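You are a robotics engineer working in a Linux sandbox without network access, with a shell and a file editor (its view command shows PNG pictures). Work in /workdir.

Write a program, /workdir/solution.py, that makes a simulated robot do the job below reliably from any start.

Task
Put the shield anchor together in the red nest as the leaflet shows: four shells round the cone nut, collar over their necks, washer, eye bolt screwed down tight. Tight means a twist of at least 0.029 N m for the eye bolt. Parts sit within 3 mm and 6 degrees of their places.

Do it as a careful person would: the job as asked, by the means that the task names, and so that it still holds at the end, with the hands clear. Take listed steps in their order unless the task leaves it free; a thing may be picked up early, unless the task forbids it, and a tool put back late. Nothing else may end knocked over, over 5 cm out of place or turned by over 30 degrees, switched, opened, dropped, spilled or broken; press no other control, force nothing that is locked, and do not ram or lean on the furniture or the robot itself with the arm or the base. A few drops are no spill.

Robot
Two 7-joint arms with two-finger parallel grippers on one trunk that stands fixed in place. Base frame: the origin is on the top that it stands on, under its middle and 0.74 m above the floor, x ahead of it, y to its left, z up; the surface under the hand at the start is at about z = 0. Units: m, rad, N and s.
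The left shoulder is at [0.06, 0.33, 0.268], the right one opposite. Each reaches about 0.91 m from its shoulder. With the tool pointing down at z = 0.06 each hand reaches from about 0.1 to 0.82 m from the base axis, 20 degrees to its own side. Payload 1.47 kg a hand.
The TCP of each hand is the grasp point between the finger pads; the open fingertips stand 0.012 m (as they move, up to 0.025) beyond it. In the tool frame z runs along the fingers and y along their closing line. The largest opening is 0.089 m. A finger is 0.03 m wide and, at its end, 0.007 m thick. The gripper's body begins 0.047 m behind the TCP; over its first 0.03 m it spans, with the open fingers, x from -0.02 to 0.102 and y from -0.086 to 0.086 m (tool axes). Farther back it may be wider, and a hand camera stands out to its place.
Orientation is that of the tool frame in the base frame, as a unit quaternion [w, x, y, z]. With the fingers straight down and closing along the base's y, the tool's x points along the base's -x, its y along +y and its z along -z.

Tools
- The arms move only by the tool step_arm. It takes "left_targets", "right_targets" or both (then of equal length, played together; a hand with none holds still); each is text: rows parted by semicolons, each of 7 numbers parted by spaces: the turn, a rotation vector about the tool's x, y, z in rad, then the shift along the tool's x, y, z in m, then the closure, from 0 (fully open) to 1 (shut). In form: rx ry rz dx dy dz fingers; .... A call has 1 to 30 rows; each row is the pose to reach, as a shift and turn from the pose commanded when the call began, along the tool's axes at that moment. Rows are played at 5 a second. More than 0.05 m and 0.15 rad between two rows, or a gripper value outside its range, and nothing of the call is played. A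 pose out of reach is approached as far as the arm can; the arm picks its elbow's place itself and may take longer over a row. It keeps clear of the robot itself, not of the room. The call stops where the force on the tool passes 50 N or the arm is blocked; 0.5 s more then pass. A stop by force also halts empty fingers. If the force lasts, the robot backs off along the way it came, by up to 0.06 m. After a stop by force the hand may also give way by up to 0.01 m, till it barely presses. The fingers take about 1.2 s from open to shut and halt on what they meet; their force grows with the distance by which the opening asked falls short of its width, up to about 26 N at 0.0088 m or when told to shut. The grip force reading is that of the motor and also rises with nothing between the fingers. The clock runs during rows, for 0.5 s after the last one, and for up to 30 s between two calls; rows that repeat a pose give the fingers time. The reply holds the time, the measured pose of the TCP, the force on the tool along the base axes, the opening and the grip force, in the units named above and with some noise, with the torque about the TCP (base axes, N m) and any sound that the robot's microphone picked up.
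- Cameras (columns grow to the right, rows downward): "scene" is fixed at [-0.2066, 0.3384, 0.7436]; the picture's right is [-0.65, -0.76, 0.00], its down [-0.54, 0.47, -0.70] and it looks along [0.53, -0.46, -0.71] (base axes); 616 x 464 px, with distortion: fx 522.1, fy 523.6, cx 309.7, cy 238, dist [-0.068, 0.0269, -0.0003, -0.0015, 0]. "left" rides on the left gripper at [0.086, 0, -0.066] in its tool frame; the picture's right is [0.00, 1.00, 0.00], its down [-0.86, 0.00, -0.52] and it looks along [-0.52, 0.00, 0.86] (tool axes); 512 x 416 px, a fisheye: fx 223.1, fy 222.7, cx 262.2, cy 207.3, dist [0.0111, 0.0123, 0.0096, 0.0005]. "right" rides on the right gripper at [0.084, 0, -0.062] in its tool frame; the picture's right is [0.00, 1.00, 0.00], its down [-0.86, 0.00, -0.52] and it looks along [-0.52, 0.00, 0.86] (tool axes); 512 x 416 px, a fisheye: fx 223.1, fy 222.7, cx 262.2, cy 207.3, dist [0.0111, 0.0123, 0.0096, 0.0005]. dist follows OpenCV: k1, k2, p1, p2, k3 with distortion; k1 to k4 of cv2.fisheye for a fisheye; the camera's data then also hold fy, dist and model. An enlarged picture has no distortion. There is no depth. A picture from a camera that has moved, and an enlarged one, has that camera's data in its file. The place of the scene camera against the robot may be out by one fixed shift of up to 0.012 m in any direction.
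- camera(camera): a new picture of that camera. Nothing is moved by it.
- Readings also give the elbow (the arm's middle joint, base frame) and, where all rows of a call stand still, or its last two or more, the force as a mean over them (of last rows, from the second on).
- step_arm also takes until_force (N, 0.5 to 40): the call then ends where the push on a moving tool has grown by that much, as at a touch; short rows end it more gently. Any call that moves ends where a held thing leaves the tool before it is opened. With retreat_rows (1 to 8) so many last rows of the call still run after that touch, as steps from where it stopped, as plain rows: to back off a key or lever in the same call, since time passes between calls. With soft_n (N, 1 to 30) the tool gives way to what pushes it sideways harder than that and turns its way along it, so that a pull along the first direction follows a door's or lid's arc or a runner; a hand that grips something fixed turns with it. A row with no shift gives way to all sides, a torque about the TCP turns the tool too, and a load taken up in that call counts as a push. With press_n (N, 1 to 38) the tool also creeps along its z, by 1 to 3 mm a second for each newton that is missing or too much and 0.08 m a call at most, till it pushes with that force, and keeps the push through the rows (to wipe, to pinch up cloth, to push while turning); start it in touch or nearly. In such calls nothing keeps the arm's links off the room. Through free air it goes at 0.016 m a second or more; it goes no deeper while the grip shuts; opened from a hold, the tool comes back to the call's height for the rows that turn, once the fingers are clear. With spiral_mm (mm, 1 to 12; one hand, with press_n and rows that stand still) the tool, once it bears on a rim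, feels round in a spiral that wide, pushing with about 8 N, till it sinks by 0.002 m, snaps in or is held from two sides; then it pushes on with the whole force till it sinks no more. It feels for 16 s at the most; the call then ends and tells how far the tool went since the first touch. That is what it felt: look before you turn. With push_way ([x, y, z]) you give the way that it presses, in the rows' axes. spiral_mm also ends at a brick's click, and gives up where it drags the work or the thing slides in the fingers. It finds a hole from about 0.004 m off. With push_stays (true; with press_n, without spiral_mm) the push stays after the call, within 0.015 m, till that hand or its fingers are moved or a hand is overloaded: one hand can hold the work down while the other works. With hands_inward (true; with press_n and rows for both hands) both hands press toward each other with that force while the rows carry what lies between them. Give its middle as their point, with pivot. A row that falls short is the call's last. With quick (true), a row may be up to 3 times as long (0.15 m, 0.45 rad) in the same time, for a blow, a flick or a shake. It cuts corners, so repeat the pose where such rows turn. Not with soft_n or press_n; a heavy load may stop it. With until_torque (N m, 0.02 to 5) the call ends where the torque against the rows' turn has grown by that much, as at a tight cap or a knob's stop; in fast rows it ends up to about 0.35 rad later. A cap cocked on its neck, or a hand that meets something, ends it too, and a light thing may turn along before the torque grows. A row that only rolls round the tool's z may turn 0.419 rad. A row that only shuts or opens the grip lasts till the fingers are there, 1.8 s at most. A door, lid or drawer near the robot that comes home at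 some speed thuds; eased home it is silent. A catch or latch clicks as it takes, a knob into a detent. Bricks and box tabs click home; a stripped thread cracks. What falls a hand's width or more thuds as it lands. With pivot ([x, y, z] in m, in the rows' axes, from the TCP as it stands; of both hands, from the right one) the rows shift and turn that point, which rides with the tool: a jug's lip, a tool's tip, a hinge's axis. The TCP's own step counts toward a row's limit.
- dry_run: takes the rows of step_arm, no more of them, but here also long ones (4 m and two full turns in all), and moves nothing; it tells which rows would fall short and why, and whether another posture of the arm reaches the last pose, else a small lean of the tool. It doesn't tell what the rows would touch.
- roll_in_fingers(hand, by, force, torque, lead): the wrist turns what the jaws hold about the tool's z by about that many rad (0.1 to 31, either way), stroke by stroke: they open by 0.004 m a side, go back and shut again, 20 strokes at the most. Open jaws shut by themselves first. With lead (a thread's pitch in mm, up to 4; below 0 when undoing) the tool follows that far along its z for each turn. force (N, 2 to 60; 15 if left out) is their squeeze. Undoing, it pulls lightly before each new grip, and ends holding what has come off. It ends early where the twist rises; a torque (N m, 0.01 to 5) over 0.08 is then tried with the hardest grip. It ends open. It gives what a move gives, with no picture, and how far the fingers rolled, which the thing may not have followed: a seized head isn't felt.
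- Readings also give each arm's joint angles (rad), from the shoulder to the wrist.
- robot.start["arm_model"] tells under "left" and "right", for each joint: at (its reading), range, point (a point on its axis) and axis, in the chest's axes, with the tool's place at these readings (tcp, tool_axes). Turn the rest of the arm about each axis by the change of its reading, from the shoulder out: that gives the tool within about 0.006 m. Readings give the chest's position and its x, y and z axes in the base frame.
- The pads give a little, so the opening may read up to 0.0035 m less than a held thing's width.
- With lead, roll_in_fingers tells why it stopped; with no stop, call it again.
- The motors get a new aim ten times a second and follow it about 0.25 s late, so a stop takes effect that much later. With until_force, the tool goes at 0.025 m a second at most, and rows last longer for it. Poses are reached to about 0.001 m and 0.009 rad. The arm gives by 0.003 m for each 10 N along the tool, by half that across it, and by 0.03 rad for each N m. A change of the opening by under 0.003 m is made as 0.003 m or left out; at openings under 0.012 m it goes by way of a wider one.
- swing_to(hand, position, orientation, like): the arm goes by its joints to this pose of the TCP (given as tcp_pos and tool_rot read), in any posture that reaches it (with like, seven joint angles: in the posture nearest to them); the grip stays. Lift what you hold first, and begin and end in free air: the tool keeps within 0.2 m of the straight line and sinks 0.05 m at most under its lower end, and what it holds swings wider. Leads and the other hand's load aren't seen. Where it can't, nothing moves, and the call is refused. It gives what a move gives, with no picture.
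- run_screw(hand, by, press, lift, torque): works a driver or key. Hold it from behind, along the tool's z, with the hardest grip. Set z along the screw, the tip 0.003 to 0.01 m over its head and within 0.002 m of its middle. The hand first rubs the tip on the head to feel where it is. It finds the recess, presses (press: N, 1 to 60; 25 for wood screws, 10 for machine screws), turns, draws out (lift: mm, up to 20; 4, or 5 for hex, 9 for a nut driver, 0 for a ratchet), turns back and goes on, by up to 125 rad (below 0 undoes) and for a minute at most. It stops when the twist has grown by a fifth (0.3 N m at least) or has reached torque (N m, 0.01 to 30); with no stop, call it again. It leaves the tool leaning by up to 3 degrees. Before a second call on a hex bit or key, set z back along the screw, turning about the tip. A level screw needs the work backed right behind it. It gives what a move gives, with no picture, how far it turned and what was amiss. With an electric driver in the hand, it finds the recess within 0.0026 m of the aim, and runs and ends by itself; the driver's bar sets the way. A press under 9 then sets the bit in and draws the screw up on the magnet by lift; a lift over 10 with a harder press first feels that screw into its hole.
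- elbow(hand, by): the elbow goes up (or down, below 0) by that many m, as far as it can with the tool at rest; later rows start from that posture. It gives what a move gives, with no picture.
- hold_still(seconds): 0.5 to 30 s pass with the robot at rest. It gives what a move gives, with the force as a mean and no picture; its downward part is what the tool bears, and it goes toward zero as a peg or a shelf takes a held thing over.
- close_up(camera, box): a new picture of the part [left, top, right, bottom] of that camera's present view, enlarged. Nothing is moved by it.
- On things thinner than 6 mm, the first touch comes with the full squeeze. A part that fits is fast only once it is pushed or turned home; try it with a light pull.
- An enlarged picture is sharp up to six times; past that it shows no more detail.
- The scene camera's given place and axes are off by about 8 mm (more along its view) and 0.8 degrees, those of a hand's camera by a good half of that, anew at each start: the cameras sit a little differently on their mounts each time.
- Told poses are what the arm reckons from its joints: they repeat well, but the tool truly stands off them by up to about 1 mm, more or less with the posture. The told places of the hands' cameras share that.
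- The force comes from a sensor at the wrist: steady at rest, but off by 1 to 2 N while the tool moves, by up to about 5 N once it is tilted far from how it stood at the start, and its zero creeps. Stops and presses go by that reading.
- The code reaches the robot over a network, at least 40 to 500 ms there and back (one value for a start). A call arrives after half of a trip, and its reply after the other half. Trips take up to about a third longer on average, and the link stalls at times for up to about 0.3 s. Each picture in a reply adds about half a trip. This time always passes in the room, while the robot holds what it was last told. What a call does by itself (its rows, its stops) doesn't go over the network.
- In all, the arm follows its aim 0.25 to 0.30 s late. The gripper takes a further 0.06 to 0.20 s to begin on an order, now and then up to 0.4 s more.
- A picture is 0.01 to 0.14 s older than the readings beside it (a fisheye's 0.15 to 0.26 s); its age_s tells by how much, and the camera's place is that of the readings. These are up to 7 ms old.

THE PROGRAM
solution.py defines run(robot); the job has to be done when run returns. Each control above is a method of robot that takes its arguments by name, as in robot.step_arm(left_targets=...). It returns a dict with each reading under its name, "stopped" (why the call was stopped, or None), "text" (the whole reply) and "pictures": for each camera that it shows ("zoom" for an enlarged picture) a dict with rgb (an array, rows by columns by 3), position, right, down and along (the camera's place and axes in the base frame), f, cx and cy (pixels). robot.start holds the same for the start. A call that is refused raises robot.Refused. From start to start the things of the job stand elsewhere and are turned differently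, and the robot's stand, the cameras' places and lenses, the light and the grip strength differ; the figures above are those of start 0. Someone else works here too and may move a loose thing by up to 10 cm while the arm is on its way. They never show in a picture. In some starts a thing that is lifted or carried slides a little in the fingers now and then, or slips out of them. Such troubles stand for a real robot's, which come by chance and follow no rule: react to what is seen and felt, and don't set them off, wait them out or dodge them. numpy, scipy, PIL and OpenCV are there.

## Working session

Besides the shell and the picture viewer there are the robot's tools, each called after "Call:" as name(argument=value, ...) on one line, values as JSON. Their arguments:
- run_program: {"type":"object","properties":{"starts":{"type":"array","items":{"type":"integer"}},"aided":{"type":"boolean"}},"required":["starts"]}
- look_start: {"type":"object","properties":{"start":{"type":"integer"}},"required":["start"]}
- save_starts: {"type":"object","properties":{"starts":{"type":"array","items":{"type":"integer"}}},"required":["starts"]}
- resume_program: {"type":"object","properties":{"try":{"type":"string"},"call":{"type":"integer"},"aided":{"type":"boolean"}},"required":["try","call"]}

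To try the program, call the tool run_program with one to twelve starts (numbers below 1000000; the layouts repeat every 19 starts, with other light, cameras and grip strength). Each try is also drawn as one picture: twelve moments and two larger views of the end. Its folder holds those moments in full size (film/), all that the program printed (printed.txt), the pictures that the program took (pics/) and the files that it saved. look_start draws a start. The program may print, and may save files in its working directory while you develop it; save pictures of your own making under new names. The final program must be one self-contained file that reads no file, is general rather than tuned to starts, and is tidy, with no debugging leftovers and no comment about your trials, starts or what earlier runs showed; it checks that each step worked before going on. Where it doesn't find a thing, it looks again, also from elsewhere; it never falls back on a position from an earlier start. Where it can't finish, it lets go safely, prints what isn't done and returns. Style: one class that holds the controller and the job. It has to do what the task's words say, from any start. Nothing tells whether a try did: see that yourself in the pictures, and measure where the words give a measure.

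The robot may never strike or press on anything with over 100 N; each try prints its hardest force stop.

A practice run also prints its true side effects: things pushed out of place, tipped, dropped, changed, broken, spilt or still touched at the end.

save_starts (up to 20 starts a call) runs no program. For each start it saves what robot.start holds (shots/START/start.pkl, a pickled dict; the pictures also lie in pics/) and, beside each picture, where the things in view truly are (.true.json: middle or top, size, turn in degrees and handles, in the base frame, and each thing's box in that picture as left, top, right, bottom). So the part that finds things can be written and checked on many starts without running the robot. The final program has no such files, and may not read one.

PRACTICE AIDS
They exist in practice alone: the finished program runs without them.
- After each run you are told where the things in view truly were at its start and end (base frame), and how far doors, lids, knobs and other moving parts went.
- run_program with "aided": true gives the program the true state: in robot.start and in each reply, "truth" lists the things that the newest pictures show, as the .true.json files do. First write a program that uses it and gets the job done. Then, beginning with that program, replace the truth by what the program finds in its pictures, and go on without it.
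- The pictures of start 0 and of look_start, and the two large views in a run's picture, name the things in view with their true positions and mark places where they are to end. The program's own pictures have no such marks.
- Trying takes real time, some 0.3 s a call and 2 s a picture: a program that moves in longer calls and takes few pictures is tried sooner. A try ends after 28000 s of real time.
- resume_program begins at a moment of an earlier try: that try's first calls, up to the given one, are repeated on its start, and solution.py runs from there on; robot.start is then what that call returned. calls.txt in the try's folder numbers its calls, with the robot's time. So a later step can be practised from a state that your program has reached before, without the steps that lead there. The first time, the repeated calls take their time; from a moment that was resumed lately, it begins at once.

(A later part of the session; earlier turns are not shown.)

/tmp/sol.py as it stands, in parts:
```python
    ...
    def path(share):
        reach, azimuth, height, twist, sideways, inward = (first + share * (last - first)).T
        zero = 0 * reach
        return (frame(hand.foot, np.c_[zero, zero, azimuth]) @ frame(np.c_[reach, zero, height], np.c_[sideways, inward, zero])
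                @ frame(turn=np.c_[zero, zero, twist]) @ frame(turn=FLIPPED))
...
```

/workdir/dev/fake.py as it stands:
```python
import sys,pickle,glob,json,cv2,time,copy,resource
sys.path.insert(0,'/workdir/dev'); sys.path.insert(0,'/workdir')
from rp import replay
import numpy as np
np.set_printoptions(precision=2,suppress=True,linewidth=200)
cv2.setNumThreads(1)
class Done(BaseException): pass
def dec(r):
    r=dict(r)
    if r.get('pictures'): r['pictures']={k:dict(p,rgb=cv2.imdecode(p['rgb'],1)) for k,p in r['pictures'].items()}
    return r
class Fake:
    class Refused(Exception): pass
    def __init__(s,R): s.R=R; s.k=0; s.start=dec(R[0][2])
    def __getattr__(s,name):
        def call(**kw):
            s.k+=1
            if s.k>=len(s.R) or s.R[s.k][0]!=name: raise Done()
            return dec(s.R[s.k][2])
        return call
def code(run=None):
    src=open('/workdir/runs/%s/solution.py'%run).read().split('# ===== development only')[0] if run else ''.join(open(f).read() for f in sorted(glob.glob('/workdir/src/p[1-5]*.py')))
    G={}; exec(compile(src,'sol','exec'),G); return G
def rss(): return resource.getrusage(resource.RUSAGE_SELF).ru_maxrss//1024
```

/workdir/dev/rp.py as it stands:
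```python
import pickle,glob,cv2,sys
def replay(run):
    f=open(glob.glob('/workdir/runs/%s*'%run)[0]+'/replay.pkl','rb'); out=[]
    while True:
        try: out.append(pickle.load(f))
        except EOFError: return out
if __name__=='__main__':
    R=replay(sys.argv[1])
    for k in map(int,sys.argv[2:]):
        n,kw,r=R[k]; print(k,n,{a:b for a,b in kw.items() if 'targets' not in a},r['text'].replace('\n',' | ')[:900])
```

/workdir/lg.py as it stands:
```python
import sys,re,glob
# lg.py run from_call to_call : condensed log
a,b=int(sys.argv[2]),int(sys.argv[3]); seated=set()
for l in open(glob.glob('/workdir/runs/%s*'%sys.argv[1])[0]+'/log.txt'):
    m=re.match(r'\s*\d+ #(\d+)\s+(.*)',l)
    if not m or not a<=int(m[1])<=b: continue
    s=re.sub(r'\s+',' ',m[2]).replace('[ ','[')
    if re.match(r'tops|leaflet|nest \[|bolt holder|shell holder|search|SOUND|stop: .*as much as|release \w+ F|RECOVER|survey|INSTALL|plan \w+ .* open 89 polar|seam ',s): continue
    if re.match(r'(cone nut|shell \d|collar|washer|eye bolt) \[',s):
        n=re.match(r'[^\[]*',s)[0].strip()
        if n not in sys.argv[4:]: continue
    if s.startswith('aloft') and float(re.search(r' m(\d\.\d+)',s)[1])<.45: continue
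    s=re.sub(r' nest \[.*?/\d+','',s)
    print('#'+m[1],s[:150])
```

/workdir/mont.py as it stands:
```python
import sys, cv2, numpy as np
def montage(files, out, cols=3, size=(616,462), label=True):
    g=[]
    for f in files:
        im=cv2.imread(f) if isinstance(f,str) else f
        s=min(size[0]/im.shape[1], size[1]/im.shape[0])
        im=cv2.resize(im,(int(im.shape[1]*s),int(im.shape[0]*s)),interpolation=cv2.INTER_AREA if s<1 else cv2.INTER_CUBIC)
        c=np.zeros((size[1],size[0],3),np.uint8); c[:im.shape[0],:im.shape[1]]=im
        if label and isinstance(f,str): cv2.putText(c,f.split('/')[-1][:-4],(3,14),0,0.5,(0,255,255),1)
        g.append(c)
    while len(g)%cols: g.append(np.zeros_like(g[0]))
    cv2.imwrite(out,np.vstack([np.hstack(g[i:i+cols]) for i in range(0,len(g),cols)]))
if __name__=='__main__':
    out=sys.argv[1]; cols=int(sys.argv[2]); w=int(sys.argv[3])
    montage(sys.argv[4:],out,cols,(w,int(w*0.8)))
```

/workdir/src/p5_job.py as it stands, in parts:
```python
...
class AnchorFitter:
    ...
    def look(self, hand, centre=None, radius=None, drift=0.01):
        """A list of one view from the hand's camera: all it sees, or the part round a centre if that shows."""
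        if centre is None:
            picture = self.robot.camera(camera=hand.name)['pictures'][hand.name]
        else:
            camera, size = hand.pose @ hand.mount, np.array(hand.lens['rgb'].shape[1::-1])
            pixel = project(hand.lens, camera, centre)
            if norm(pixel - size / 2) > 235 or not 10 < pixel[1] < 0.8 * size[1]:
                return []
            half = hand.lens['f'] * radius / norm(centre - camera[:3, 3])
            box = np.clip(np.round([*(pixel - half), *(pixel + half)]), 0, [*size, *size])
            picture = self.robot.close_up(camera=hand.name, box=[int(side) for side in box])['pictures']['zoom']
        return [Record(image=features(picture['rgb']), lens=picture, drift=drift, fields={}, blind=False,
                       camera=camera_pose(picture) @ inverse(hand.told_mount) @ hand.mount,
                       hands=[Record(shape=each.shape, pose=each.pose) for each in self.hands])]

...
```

View /workdir/v/a.png

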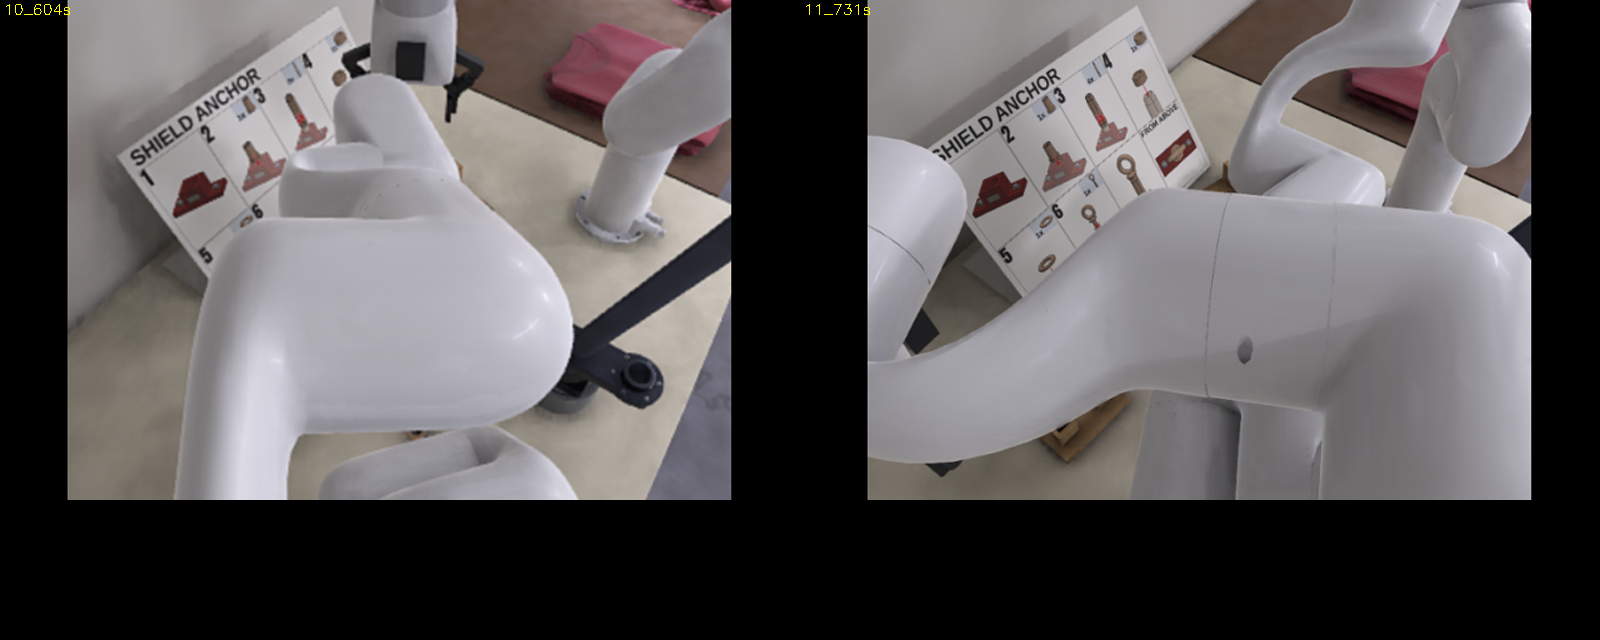

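```bash
cd /workdir && python dev/rp.py 029_start111 433 | cut -c1-1200; grep -l TUCKED runs/029*/log.txt; python lg.py 029_start113 100 1300 "eye bolt" washer 2>/dev/null | grep -v "^#[0-9]* dry" | cut -c1-150 | head -150
```

```text
433 step_arm {} t: 678.1 | left_tcp_pos: [0.2803, 0.4102, 0.3091] | left_tool_rot: [0.001, 0.71, 0.705, -0.001] | left_wrist_force: [0.4, 0.6, 0.2] | left_ft_torque: [-0.1, 0.05, 0.0] | left_gripper_width: 0.0889 | left_finger_force: 0.0 | left_joint angles: [-0.489, -0.864, 0.087, 2.491, 0.068, 1.515, 1.127] | left_elbow: [-0.105, 0.2369, 0.4981] | right_tcp_pos: [0.118, 0.1626, 0.1456] | right_tool_rot: [-0.039, 0.883, 0.462, 0.073] | right_wrist_force: [0.4, -0.9, -0.3] | right_ft_torque: [0.14, 0.04, 0.0] | right_gripper_width: 0.0264 | right_finger_force: 27.7 | right_joint angles: [0.578, 0.164, 0.918, 2.21, -0.325, 0.71, 0.747] | right_elbow: [0.104, -0.2519, 0.5521] | right hand out of reach, approached as far as the arm can: row 1 (row 1: the arm would meet the other arm; short by 0.026 m and 0.0 rad) | right joints allow a turn about the tool's z of: [0.0, 0.0] | chest position: [0.0, -0.0, 0.
runs/029_start113/log.txt
#101 sight shell 1 [170.4 7.5 59.1] tilt(-0.2 0.6 +1) hd91 m0.78/451 slid [-0.5 -3.2 0.2 -0.3 0.8 0.8] [10]
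#109 release right [166.6 -5.9 27.3] tilt(-0.2 0.1 +1) hd90 m0.78/451 F [-0.1 0.9 0.5]
#114 sight shell 1 [166.3 -3.2 17.8] tilt(-0.0 -0.0 +1) hd88 m0.84/476 [11]
#114 TROUBLE in put_in : the shell 1 does not sit right 
#124 sight shell 1 [166.4 -5.2 17. ] tilt(-0.1 -0.3 +1) hd88 m0.79/412 [12]
#127 plan right cost 0.29 gap 30.0 elbow 321 fold 2.49 wrist 0.92 open 20 top polar [536.3 71.5 123.6 -4.3 -0. 0. ]
#131 locate shell 2 [237.4 177.1 14. ] tilt(-0.5 -0.8 +1) hd157 m0.85/285 [13]
#132 plan right cost 0.14 gap 30.0 elbow 222 fold 1.91 wrist 0.92 open 20 top polar [536.5 71.7 123.6 -4.7 -0. 0. ]
#139 locate shell 2 [237.3 176.8 14. ] tilt(-0.5 -0.9 +1) hd157 m0.88/267 [14]
#146 took shell 2 top right w4.9
#147 plan right cost 0.47 gap 30.0 elbow 362 fold 2.64 wrist 0.85 open 0 polar [338.8 73.2 135.7 16.9 -0. -0. ]
#153 sight shell 2 [152.7 -6.4 62.8] tilt(-0.4 1.0 +1) hd-179 m0.85/439 slid [-0.9 0.1 1.9 0.8 0.5 1.3] [15]
#161 release right [166. -2.6 28.7] tilt(-0.0 -0.0 +1) hd180 m0.85/439 F [-0.1 -0.6 2. ]
#166 sight shell 2 [166. -2.8 17.9] tilt(-0.1 -0.5 +1) hd178 m0.83/298 [16]
#170 plan left cost 0.40 gap 30.0 elbow 223 fold 2.79 wrist 0.99 open 20 top polar [284. -24.8 123.6 91.2 0. -0. ]
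#173 locate shell 3 [325.7 207.1 13.9] tilt(-0.4 -0.6 +1) hd158 m0.84/283 [17]
#174 plan left cost 0.33 gap 30.0 elbow 224 fold 2.79 wrist 0.99 open 20 top polar [283.9 -25.1 123.6 93.2 0. -0. ]
#181 locate shell 3 [325.3 207. 14. ] tilt(-0.4 -0.7 +1) hd158 m0.86/262 [18]
#188 took shell 3 top left w4.9
#189 plan left cost 0.47 gap 30.0 elbow 326 fold 2.71 wrist 0.86 open 0 polar [352.7 -71. 136. -19. -0. 0. ]
#196 sight shell 3 [180.3 -5.5 62.7] tilt(-0.1 -0.2 +1) hd1 m0.83/444 slid [0.1 -2.1 1.9 0.1 0.2 0.2] [19]
#201 release left [165.1 -6.7 28.7] tilt(0.0 -0.1 +1) hd0 m0.83/444 F [0.2 0.2 0. ]
#206 sight shell 3 [165.3 -6.2 18.6] tilt(0.1 -0.3 +1) hd2 m0.89/478 [20]
#210 plan left cost 0.34 gap 30.0 elbow 372 fold 2.80 wrist 0.80 open 20 top polar [292.9 -37.5 123.6 -77.8 -0. 0. ]
#214 locate shell 4 [299.6 146.7 14. ] tilt(-0.4 -0.7 +1) hd152 m0.66/281 [21]
#215 plan left cost 0.33 gap 30.0 elbow 374 fold 2.80 wrist 0.80 open 20 top polar [293.2 -37.9 123.6 -80.6 -0. 0. ]
#222 locate shell 4 [299.3 145.7 13.9] tilt(-0.0 0.1 +1) hd149 m0.77/272 [22]
#229 took shell 4 top left w4.9
#230 plan left cost 0.25 gap 30.0 elbow 372 fold 2.71 wrist 0.89 open 0 polar [360.1 -73. 135.3 73.1 -0. -0. ]
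#237 sight shell 4 [167.2 -20.8 62.4] tilt(-0.1 -0.1 +1) hd-91 m0.86/403 slid [0.6 1.4 1.2 0. 0.1 -0.9] [23]
#245 release left [166.6 -6.5 27.2] tilt(0.1 0.4 +1) hd-90 m0.86/403 F [-0.1 0.5 0.6]
#250 sight shell 4 [166.4 -6.4 17.8] tilt(0.0 0.2 +1) hd-89 m0.84/362 [24]
#253 plan left cost 0.34 gap 30.0 elbow 300 fold 2.48 wrist 0.87 open 41 top polar [551.9 -70.4 28.9 61. -0. -0. ]
#256 locate collar [244.4 -191.5 0.1] tilt(0.8 0.5 +1) hd7 m0.81/169 [25]
#257 plan left cost 0.26 gap 30.0 elbow 220 fold 1.85 wrist 0.86 open 41 top polar [553.2 -70.5 29. 62.1 -0. -0. ]
#264 locate collar [243.7 -191.1 0.2] tilt(1.4 -0.2 +1) hd6 m0.87/163 [26]
#271 stop: stopped in row 4 (left hand): the held thing left the tool; the commanded pose is now the measured one
#271 TROUBLE in play : the collar slipped out of the left hand 
#313 aloft BOLT bolt holder 5 [-36.2 -146.4 17. ] tilt(-72.4 17.5 +0) hd162 m0.64/654 [29]
#313 washer [90.5 -204.3 22.9] tilt(0.1 0.2 +1) hd-71 m0.87/0
#313 eye bolt [-36.2 -146.4 17. ] tilt(-72.4 17.5 +0) hd162 m0.64/0
#316 plan left cost 0.30 gap 30.0 elbow 301 fold 2.48 wrist 0.82 open 41 top polar [517.4 -69.6 28.9 75.2 -0. -0. ]
#319 locate collar [240.2 -156.1 0.1] tilt(0.9 0.7 +1) hd3 m0.80/169 [30]
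#320 plan left cost 0.29 gap 30.0 elbow 249 fold 2.00 wrist 0.81 open 41 top polar [518.4 -69.7 28.9 73.2 -0. -0. ]
#327 locate collar [239.2 -156.1 0.1] tilt(1.2 0.5 +1) hd3 m0.83/162 [31]
#333 took collar top left w26.2
#334 plan left cost 0.25 gap 30.0 elbow 401 fold 2.58 wrist 0.85 open 0 polar [351.4 -72.3 126.8 72.3 -0. -0. ]
#340 sight collar [167.6 -6.3 130.8] tilt(0.8 0.1 +1) hd1 m0.79/198 slid [0.5 -1. 0.2 0.1 0.8 1.4] [32]
#344 release left [167.3 -7.1 99.8] tilt(0.0 0.0 +1) hd-0 m0.79/198 F [-0.4 0.8 5.2]
#349 sight collar [167.4 -6.4 99.8] tilt(0.8 -0.2 +1) hd-2 m0.77/411 [33]
#350 stop: stopped in row 12 (left hand): the arm was blocked (forearm on something outside); the commanded pose is now the measure
#350 TROUBLE in play : the left arm was stopped: stopped in row 12 (left hand): the arm was blocked (forearm on something outside); the commanded pose
#351 TUCKED left 0.5711 [-0.0599, 0.4098, 0.528]
#391 aloft BOLT bolt holder 5 [-36.1 -146.1 16.9] tilt(-72.4 17.6 +0) hd162 m0.66/790 [35]
#391 washer [90.4 -204.2 22.8] tilt(0.0 0.2 +1) hd-71 m0.87/0
#391 eye bolt [-36.8 -146.2 17.4] tilt(-72.3 17.7 +0) hd162 m0.63/0
#398 plan left cost 2.28 gap 3.8 elbow 339 fold 2.51 wrist 0.48 open 45 top polar [531.1 -86. 44.4 -60.4 -29.9 -17.1]
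#401 locate washer [88.7 -204.5 22.8] tilt(0.4 0.6 +1) hd-75 m0.98/121 [36]
#404 plan left cost 2.48 gap 3.5 elbow 247 fold 2.16 wrist 0.53 open 45 top polar [531.5 -86.2 44.4 -64.3 -31.4 -15.5]
#411 locate washer [89.5 -204.4 22.8] tilt(0.1 0.0 +1) hd-74 m0.87/118 [37]
#418 took washer top left w29.0
#419 plan left cost 0.74 gap 30.0 elbow 327 fold 2.59 wrist 0.89 open 0 polar [349.9 -71.3 131.7 -78.8 -33.7 -6.7]
#425 sight washer [168. -6.8 137. ] tilt(-1.9 -1.1 +1) hd-75 m0.95/230 slid [0.3 -0.6 0.1 2. 0.5 0.3] [38]
#429 release left [166.1 -6.1 111.1] tilt(-0.2 -0.0 +1) hd-75 m0.95/230 F [-0.2 0.2 3.7]
#434 sight washer [166.3 -5.7 112.4] tilt(0.4 0.8 +1) hd-77 m0.82/309 [39]
#440 plan right cost 0.97 gap 20.2 elbow 475 fold 3.05 wrist 0.75 open 30 side polar [195.2 111.9 34.8 49.2 16.5 5.7]
#443 locate eye bolt [-36.1 -144.7 17.2] tilt(-72.7 17.3 +0) hd163 m0.77/186 [40]
#444 plan right cost 0.83 gap 15.0 elbow 474 fold 3.04 wrist 0.75 open 30 side polar [196.7 111.6 35. 49.7 15.8 6.5]
#451 locate eye bolt [-36.4 -145.1 17.4] tilt(-72.6 17.4 +0) hd163 m0.87/179 [41]
#458 took eye bolt side right w15.0
#459 plan right cost 1.08 gap 28.4 elbow 469 fold 2.86 wrist 1.22 open 0 polar [269.1 21.3 200. 90.4 90. 0.7]
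#461 plan left cost 0.28 gap 30.0 elbow 288 fold 2.47 wrist 1.07 open 27 top polar [477.1 -65.3 279.6 71.9 -0.8 -9.2]
#466 locate eye bolt [264.8 -114.2 222.3] tilt(-2.8 7.5 +1) hd-174 m0.83/301 [42]
#467 plan left cost 0.26 gap 30.0 elbow 288 fold 2.02 wrist 1.10 open 27 top polar [480.7 -65.2 282.6 71.3 -0.6 -8. ]
#475 locate eye bolt [264.4 -114.4 221.6] tilt(-2.7 7.5 +1) hd-173 m0.82/295 [43]
#480 release right [264.4 -114.8 221.7] tilt(-2.7 7.3 +1) hd-173 m0.63/0 F [-0.3 -0.5 -3.6]
#482 took eye bolt top left w12.3
#485 plan left cost 0.26 gap 30.0 elbow 328 fold 2.52 wrist 1.12 open 0 polar [350.9 -72.6 187. 87.5 -0. -0. ]
#486 stop: stopped in row 5 (left hand): the held thing left the tool; the commanded pose is now the measured one
#486 TROUBLE in play : the eye bolt slipped out of the left hand 
#497 sight eye bolt [161.8 -3.3 113.3] tilt(1.2 1.2 +1) hd-169 m0.21/389 [44]
#535 aloft BOLT nest 4 [136.2 -69.4 17.5] tilt(-80.6 3.5 +0) hd176 m0.54/705 [45]
#535 aloft BOLT bolt holder 5 [136.6 -68.6 17. ] tilt(-80.3 3.6 +0) hd176 m0.52/924 [46]
#571 aloft BOLT nest 6 [136.2 -69.3 18.2] tilt(-80.6 3.9 +0) hd176 m0.50/1018 [47]
#571 aloft BOLT bolt holder 4 [136.7 -68.4 16.7] tilt(-80.1 3.7 +0) hd176 m0.55/735 [48]
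#607 TROUBLE in survey : the eye bolt is not to be seen 
#646 aloft BOLT nest 5 [135.9 -69.4 17.5] tilt(-80.5 3.6 +0) hd176 m0.54/884 [49]
#646 aloft BOLT bolt holder 5 [136.5 -68.7 16.9] tilt(-80.2 3.4 +0) hd177 m0.52/911 [50]
#682 aloft BOLT nest 6 [136.1 -69.6 18.4] tilt(-80.3 3.8 +0) hd176 m0.51/1014 [52]
#682 aloft BOLT bolt holder 4 [136.6 -68.3 16.6] tilt(-80.1 3.8 +0) hd176 m0.54/734 [53]
#718 TROUBLE in survey : the eye bolt is not to be seen 
#757 aloft BOLT nest 5 [135.9 -69.5 18.3] tilt(-80.7 3.5 +0) hd177 m0.53/760 [55]
#793 aloft BOLT nest 6 [136.5 -69.4 19. ] tilt(-80.3 3.7 +0) hd176 m0.50/1019 [57]
#793 aloft BOLT bolt holder 4 [136.6 -68.4 17.1] tilt(-80.0 3.8 +0) hd176 m0.55/740 [58]
#829 TROUBLE in survey : the eye bolt is not to be seen 
#868 aloft BOLT nest 5 [136.4 -69.7 18.8] tilt(-80.2 3.6 +0) hd176 m0.60/902 [60]
#868 washer [167.7 -5.1 112.4] tilt(-0.4 0.9 +1) hd-77 m0.24/111
#868 eye bolt [136.4 -69.7 18.8] tilt(-80.2 3.6 +0) hd176 m0.60/389
#871 plan left cost 2.66 gap 6.9 elbow 313 fold 2.48 wrist 0.97 open 30 side polar [428. -72.2 45.4 -108.2 -4.2 15.7]
#874 locate eye bolt [134.8 -69.3 18.5] tilt(-78.8 3.7 +0) hd176 m0.61/206 [61]
#875 plan left cost 3.03 gap 11.5 elbow 233 fold 2.12 wrist 0.96 open 30 side polar [431.3 -71. 48.8 -109.4 -2.6 14.8]
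#881 locate eye bolt [135.7 -69.5 18.6] tilt(-79.2 4.1 +0) hd176 m0.69/202 [62]
#888 took eye bolt side left w15.0
#889 plan left cost 0.88 gap 30.0 elbow 442 fold 2.34 wrist 1.10 open 0 polar [364.1 -15.6 200. -96.2 -89.5 9.6]
#892 plan right cost 0.37 gap 30.0 elbow 262 fold 2.46 wrist 1.06 open 27 top polar [498.8 54.6 318.5 -76.3 4.3 -17.8]
#896 TROUBLE in believe : the eye bolt is not where it was 
#899 plan left cost 0.89 gap 30.0 elbow 416 fold 2.54 wrist 1.67 open 0 polar [336.7 -15.7 200. -81.7 -89.1 -12.9]
#901 plan right cost 0.51 gap 30.0 elbow 281 fold 2.45 wrist 1.06 open 27 top polar [505.1 53.2 318.4 -60.8 9. -16. ]
#905 TROUBLE in believe : the eye bolt is not where it was 
#906 PUT DOWN
#908 plan left cost 2.22 gap 19.0 elbow 363 fold 2.54 wrist 0.56 open 0 polar [449.4 -57.7 45.1 -90. -9.2 0. ]
#910 touched; to go [-0.6 0.6 -100.8] tcp z 142.9
#910 release left [244.5 -86.1 115.9] tilt(-56.6 -31.9 +0) hd-148 m0.60/389 F [-0.4 -0.1 -1.6]
#951 washer [167.7 -5.1 112.4] tilt(-0.4 0.9 +1) hd-77 m0.24/111
#951 eye bolt [259.9 -96.2 17.9] tilt(57.5 31.1 +0) hd31 m0.64/389
#954 plan right cost 0.28 gap 30.0 elbow 304 fold 2.74 wrist 0.64 open 30 side polar [290.7 50.8 37.8 -19. -0.5 9.3]
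#956 locate eye bolt [259.6 -94.8 18. ] tilt(57.7 31.1 +0) hd31 m0.72/186 [64]
#957 plan right cost 0.13 gap 30.0 elbow 304 fold 2.75 wrist 0.63 open 30 side polar [291.4 51. 37.7 -19.4 0. 8.7]
#963 locate eye bolt [259.2 -94.8 17.9] tilt(57.7 31.0 +0) hd31 m0.80/174 [65]
#970 stop: stopped in row 1 (right hand): the held thing left the tool; the commanded pose is now the measured one
#970 TROUBLE in play : the eye bolt slipped out of the right hand 
#1009 washer [167.7 -5.1 112.4] tilt(-0.4 0.9 +1) hd-77 m0.24/111
#1009 eye bolt [262.5 -106.2 17.5] tilt(54.9 35.1 +0) hd35 m0.67/389
#1012 plan right cost 0.50 gap 30.0 elbow 347 fold 2.90 wrist 0.48 open 30 side polar [280.7 48. 34.3 -13. 12.9 -2.2]
#1014 locate eye bolt [262.2 -105.1 17.4] tilt(54.8 35.1 +0) hd35 m0.73/183 [67]
#1015 plan right cost 0.42 gap 30.0 elbow 347 fold 2.89 wrist 0.50 open 30 side polar [281.4 48.2 34.4 -13.2 13.9 -1.9]
#1022 locate eye bolt [261.9 -104.7 17.4] tilt(54.9 35.1 +0) hd35 m0.79/175 [68]
#1029 took eye bolt side right w15.0
#1030 plan right cost 0.92 gap 25.2 elbow 374 fold 2.82 wrist 0.78 open 0 polar [385.4 44.7 200. 52.7 71.6 -54.5]
#1032 plan left cost 0.34 gap 17.5 elbow 301 fold 2.46 wrist 1.31 open 27 top polar [370.5 -45.8 282.9 53.2 0.1 0.1]
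#1036 locate eye bolt [316.6 75.6 221.1] tilt(0.7 6.5 +1) hd-176 m0.56/332 [69]
#1037 plan left cost 0.94 gap 30.0 elbow 312 fold 2.33 wrist 1.27 open 27 top polar [357.1 -43.9 281.6 47.6 -5.2 -4. ]
#1041 locate eye bolt [318.7 75.3 223.8] tilt(-1.1 11.7 +1) hd175 m0.85/326 [70]
#1042 plan left cost 0.76 gap 30.0 elbow 325 fold 2.41 wrist 1.21 open 27 top polar [353.6 -43.3 283.4 38.1 -7.7 -8.9]
#1046 locate eye bolt [318.4 75.2 223.9] tilt(-1.2 11.8 +1) hd175 m0.81/320 [71]
#1047 plan left cost 0.09 gap 30.0 elbow 325 fold 2.41 wrist 1.21 open 27 top polar [353.3 -43.3 283.5 38.2 -7.7 -9. ]
#1055 locate eye bolt [318. 75.3 222.5] tilt(-1.2 11.9 +1) hd175 m0.82/277 [72]
#1060 release right [317.9 75.2 222.5] tilt(-1.2 11.9 +1) hd175 m0.67/389 F [0. 0.6 -2.7]
#1062 took eye bolt top left w12.3
#1066 plan left cost 0.44 gap 30.0 elbow 381 fold 2.54 wrist 1.00 open 0 polar [351.8 -72.3 189. -92.9 0. 0. ]
#1074 sight eye bolt [168.5 -4.6 220.1] tilt(0.4 -0.2 +1) hd15 m0.85/356 slid [1. -0.4 1.8 -0.1 0.5 0.1] [73]
#1078 touched; to go [-0.8 2.1 -65.6] tcp z 250.2
#1083 sight eye bolt [167. -4.2 217.5] tilt(0.0 -0.4 +1) hd15 m0.85/357 slid [-0.4 0.2 0.6 0.4 -0.2 -0.4] [74]
#1088 release left [164.3 -5.4 129.2] tilt(0.2 0.2 +1) hd15 m0.85/357 F [-1.1 0.5 3.4]
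#1094 sight eye bolt [164.4 -5.2 127.8] tilt(-0.1 -0.1 +1) hd15 m0.81/363 [75]
#1098 plan left cost 0.22 gap 30.0 elbow 358 fold 2.57 wrist 0.92 open 75 polar [351.1 -72.7 186.7 87.5 -0. -0. ]
#1103 sight eye bolt [166.7 -5.5 127.3] tilt(-0.1 -0.2 +1) hd15 m0.82/358 [76]
#1103 GAP 11.77
#1108 sight eye bolt [166.5 -5.6 127.8] tilt(-0.3 -0.2 +1) hd16 m0.79/320 [77]
#1108 GAP 12.17
```

```bash
cd /workdir && python lg.py 029_start101 95 1300 washer 2>/dev/null | grep -v "^#[0-9]* dry" | cut -c1-140 | awk 'NR<=8 || /washer|TROUBLE|DRAG|NO PLAN|PUT/' | head -90; python lg.py 029_start112 200 670 collar 2>/dev/null | grep -B8 -A3 "no hand has" | cut -c1-200 | head -50
```

```text
#97 took shell 1 top left w4.9
#98 plan left cost 0.31 gap 30.0 elbow 460 fold 2.86 wrist 1.05 open 0 polar [350.6 -43.6 137.5 43.6 -9.9 10.4]
#104 sight shell 1 [315.8 81.7 64.2] tilt(1.1 0.2 +1) hd-93 m0.77/412 slid [0.7 0.6 3.1 -1.1 -0. -2.8] [13]
#112 release left [317.1 96.1 27.9] tilt(-0.2 0.1 +1) hd-90 m0.77/412 F [0.6 -0.7 -1.1]
#117 sight shell 1 [316.7 93.4 16.7] tilt(-0.0 0.1 +1) hd-89 m0.90/389 [14]
#117 TROUBLE in put_in : the shell 1 does not sit right 
#127 sight shell 1 [316.7 94.2 16.8] tilt(0.0 0.2 +1) hd-89 m0.89/386 [15]
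#130 plan right cost 0.45 gap 30.0 elbow 307 fold 2.48 wrist 1.03 open 20 top polar [578.1 73.2 123.4 28.5 -0. -0. ]
#236 TROUBLE in play : the shell 4 slipped out of the left hand 
#284 washer [369.2 -177. 22.8] tilt(-0.0 -0.2 +1) hd-76 m0.91/0
#371 locate washer [367.9 -175.4 22.7] tilt(0.5 -0.1 +1) hd-75 m0.96/116 [37]
#378 locate washer [366.8 -176.2 22.7] tilt(0.5 0.2 +1) hd-75 m0.95/111 [38]
#385 TROUBLE in play : the washer slipped out of the right hand 
#467 washer [518.2 -186.7 51.6] tilt(40.6 1.0 +1) hd171 m0.58/0
#473 locate washer [537.5 -172.2 51.4] tilt(37.7 1.9 +1) hd-179 m0.60/55 [43]
#473 NO PLAN
#473 DRAG washer
#475 NO PLAN
#475 TROUBLE in choose : no hand has a clear way there 
#553 washer [517.4 -186.2 53.5] tilt(40.4 1.1 +1) hd-173 m0.73/0
#561 locate washer [535.7 -170.5 54.2] tilt(34.0 -10.9 +1) hd172 m0.55/63 [47]
#561 NO PLAN
#561 DRAG washer
#563 NO PLAN
#563 TROUBLE in choose : no hand has a clear way there 
#641 washer [516.9 -184.9 53.7] tilt(40.6 1.1 +1) hd171 m0.74/0
#647 TROUBLE in believe : the washer is not where it was 
#730 washer [515.7 -184.7 53.6] tilt(40.8 1.1 +1) hd178 m0.58/0
#738 locate washer [536.9 -171.4 54.2] tilt(38.7 -2.5 +1) hd176 m0.54/61 [57]
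#738 NO PLAN
#738 DRAG washer
#740 NO PLAN
#740 TROUBLE in choose : no hand has a clear way there 
#818 washer [516.5 -184.9 52.7] tilt(40.7 1.2 +1) hd171 m0.59/0
#824 TROUBLE in believe : the washer is not where it was 
#905 washer [516.5 -181.8 54.1] tilt(40.6 1.2 +1) hd112 m0.75/0
#913 TROUBLE in believe : the washer is not where it was 
#996 washer [517. -188.9 54. ] tilt(40.6 1.2 +1) hd-170 m0.69/0
#1002 locate washer [536.8 -171.5 54.1] tilt(39.5 0.6 +1) hd-177 m0.55/62 [67]
#1002 NO PLAN
#1002 DRAG washer
#1004 NO PLAN
#1004 TROUBLE in choose : no hand has a clear way there 
#1084 washer [519.3 -182.9 51.9] tilt(40.5 1.1 +1) hd-157 m0.71/0
#1092 TROUBLE in believe : the washer is not where it was 
#1175 washer [520. -188.8 51.2] tilt(40.3 1.1 +1) hd176 m0.67/0
#1181 locate washer [513. -183.2 51.1] tilt(30.4 0.9 +1) hd-179 m0.75/117 [74]
#1185 locate washer [537.5 -171.1 50.5] tilt(28.1 2.3 +1) hd174 m0.51/61 [75]
#1185 NO PLAN
#1185 DRAG washer
#1188 NO PLAN
#1188 TROUBLE in choose : no hand has a clear way there 
#1266 washer [517.8 -183.2 52.9] tilt(40.5 1.1 +1) hd100 m0.72/0
#1273 locate washer [536.9 -171.5 53.5] tilt(39.8 -1.1 +1) hd96 m0.54/57 [78]
#1273 NO PLAN
#1273 DRAG washer
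#1275 NO PLAN
#1275 TROUBLE in choose : no hand has a clear way there 
#1275 TROUBLE in persist : the washer gives trouble again and again 
#321 dry: right hand would fall short: row 2, 3, 4, 5, 6, 7, 8, 9, 10, 11 (row 2: the arm would meet the other arm; short by 0.014 m and 0.0 rad; another p
#322 dry: right hand would fall short: row 2, 3, 4, 5, 6, 7, 8, 9 (row 2: the arm would meet the other arm; short by 0.022 m and 0.087 rad; another posture
#323 dry: right hand would fall short: row 2, 3, 4, 5, 6, 7, 8, 9, 10, 11, 12, 13 (row 2: the arm would meet the other arm; short by 0.02 m and 0.087 rad; 
#324 dry: right hand would fall short: row 2, 3, 4, 5, 6, 7, 8, 9, 10, 11 (row 2: the arm would meet the other arm; short by 0.014 m and 0.0 rad; another p
#325 dry: right hand would fall short: row 2, 3, 4, 5, 6, 7, 8, 9, 10 (row 2: the arm would meet the other arm; short by 0.022 m and 0.087 rad; another pos
#326 dry: right hand would fall short: row 2, 3, 4, 5, 6, 7, 8, 9, 10, 11 (row 2: the arm would meet the other arm; short by 0.014 m and 0.0 rad; another p
#327 dry: right hand would fall short: row 2, 3, 4, 5, 6, 7, 8, 9, 10 (row 2: the arm would meet the other arm; short by 0.02 m and 0.087 rad; another post
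#327 NO PLAN
#327 TROUBLE in choose : no hand has a clear way there 
#328 dry: right hand would fall short: row 2, 3, 4, 5, 6, 7, 8, 9, 10, 11 (row 2: the arm would meet the other arm; short by 0.021 m and 0.087 rad; another
#329 dry: right hand would fall short: row 2, 3, 4, 5, 6, 7, 8, 9, 10, 11, 12, 13 (row 2: the arm would meet the other arm; short by 0.014 m and 0.0 rad; a
#330 dry: right hand would fall short: row 2, 3, 4, 5, 6, 7, 8, 9, 10, 11, 12 (row 2: the arm would meet the other arm; short by 0.014 m and 0.0 rad; anoth
#331 dry: right hand would fall short: row 2, 3, 4, 5, 6, 7, 8, 9, 10, 11 (row 2: the arm would meet the other arm; short by 0.014 m and 0.0 rad; another p
#332 dry: right hand would fall short: row 2, 3, 4, 5, 6, 7, 8, 9 (row 2: the arm would meet the other arm; short by 0.022 m and 0.087 rad; another posture
#333 dry: right hand would fall short: row 2, 3, 4, 5, 6, 7, 8, 9, 10, 11, 12, 13 (row 2: the arm would meet the other arm; short by 0.02 m and 0.087 rad; 
#334 dry: right hand would fall short: row 2, 3, 4, 5, 6, 7, 8, 9, 10, 11 (row 2: the arm would meet the other arm; short by 0.014 m and 0.0 rad; another p
#335 dry: right hand would fall short: row 2, 3, 4, 5, 6, 7, 8, 9, 10 (row 2: the arm would meet the other arm; short by 0.022 m and 0.087 rad; another pos
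#336 dry: right hand would fall short: row 2, 3, 4, 5, 6, 7, 8, 9, 10, 11 (row 2: the arm would meet the other arm; short by 0.014 m and 0.0 rad; another p
#337 dry: right hand would fall short: row 2, 3, 4, 5, 6, 7, 8, 9, 10 (row 2: the arm would meet the other arm; short by 0.02 m and 0.087 rad; another post
#337 NO PLAN
#337 TROUBLE in choose : no hand has a clear way there 
#337 PUT DOWN
#338 plan right cost 1.12 gap 28.5 elbow 294 fold 2.33 wrist 0.68 open 0 polar [509.9 48.2 26.8 90. -0. -0. ]
#341 touched; to go [-0.8 -0.1 -2.9] tcp z 26.7
```

```bash
cd /workdir && python lg.py 029_start101 385 470 washer 2>/dev/null | head; grep "search\|aloft" runs/029_start101/log.txt | awk '$2>="#386" && length($2)==4' | head -20 | cut -c1-140; python - <<'E'
import sys; sys.path.insert(0,'dev')
from fake import *
from mont import montage
R=replay('029_start101')
ims=[]
for k in range(386,430):
    n,kw,r=R[k]
    if n in('camera','close_up'):
        p=list(dec(r)['pictures'].values())[0]; im=p['rgb'][:,:,::-1].copy(); cv2.putText(im,str(k),(5,30),0,1,(0,255,255),2); ims.append(im)
print(len(ims)); montage(ims[:24],'v/a.png',6,(330,300))
E
```

```text
#385 TROUBLE in play : the washer slipped out of the right hand 
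#431 aloft WASHER shell holder 5 [292.5 71.2 3.6] tilt(-88.6 0.8 +0) hd179 m0.49/468 [41]
#467 aloft WASHER bolt holder 4 [518.2 -186.7 51.6] tilt(40.6 1.0 +1) hd171 m0.58/317 [42]
#467 washer [518.2 -186.7 51.6] tilt(40.6 1.0 +1) hd171 m0.58/0
#470 plan left cost 4.80 gap 3.9 elbow 344 fold 2.49 wrist 0.59 open 45 any polar [675.6 -49.6 60. 46.3 18.7 -25.7]
  773 #427    search BOLT [ 350.  -503.5   17.4] tilt(-71.5 -18.4 +0) hd-162 m0.37/206 M0.65 
  773 #427    search WASHER [  40.2 -495.7    2.7] tilt(4.2 10.2 +1) hd-3 m0.47/116 M0.61 [39]
  773 #431    search BOLT [ 257.9 -109.7   17.4] tilt(48.6 -41.4 +0) hd-41 m0.62/378 M1.04 [40]
  773 #431    aloft WASHER nest 6 [264.  179.2  16.5] tilt(75.9 11.6 +0) hd12 m0.31/661 
  773 #431    aloft WASHER bolt holder 6 [508.8 -57.8  25.3] tilt(62.7 -9.4 +0) hd-10 m0.44/448 
  773 #431    aloft WASHER shell holder 5 [292.5  71.2   3.6] tilt(-88.6 0.8 +0) hd179 m0.49/468 [41]
  866 #465    search WASHER [  39.  -495.8    3.4] tilt(6.9 11.9 +1) hd1 m0.41/116 M0.53 
  866 #467    aloft WASHER nest 6 [289.9  70.7   2.5] tilt(76.8 0.2 +0) hd0 m0.36/640 
  866 #467    aloft WASHER bolt holder 4 [ 518.2 -186.7   51.6] tilt(40.6 1.0 +1) hd171 m0.58/317 [42]
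  973 #513    search BOLT [ 370.1 -502.3   17.5] tilt(-72.2 -17.4 +0) hd-163 m0.33/204 M0.60 
  973 #513    search WASHER [ 332.2 -496.     0. ] tilt(-0.0 0.0 +1) hd-3 m0.47/116 M0.54 [44]
  973 #515    search BOLT [ 257.7 -109.5   17.6] tilt(48.6 -41.4 +0) hd-41 m0.64/400 M1.08 [45]
  973 #517    aloft WASHER nest 6 [286.4  71.7  14. ] tilt(80.5 2.6 +0) hd3 m0.28/549 
  973 #517    aloft WASHER bolt holder 6 [505.5 -52.9  36.6] tilt(62.2 -9.3 +0) hd-10 m0.42/599 
  973 #517    aloft WASHER shell holder 5 [107.1 280.   10.5] tilt(-33.9 36.7 +1) hd133 m0.28/452 
 1070 #551    search WASHER [  36.  -495.4   -0. ] tilt(-0.0 -0.0 +1) hd2 m0.41/116 M0.54 
 1070 #553    aloft WASHER nest 6 [286.9  65.6  12.1] tilt(69.8 0.3 +0) hd0 m0.31/601 
 1070 #553    aloft WASHER bolt holder 4 [ 517.4 -186.2   53.5] tilt(40.4 1.1 +1) hd-173 m0.73/313 [46]
 1183 #601    search BOLT [ 350.  -502.    17.5] tilt(-72.8 -17.2 +0) hd-163 m0.34/206 M0.60 
 1183 #601    search WASHER [  39.5 -496.6    3.9] tilt(6.1 14.5 +1) hd-0 m0.45/116 M0.56 [48]
30
```

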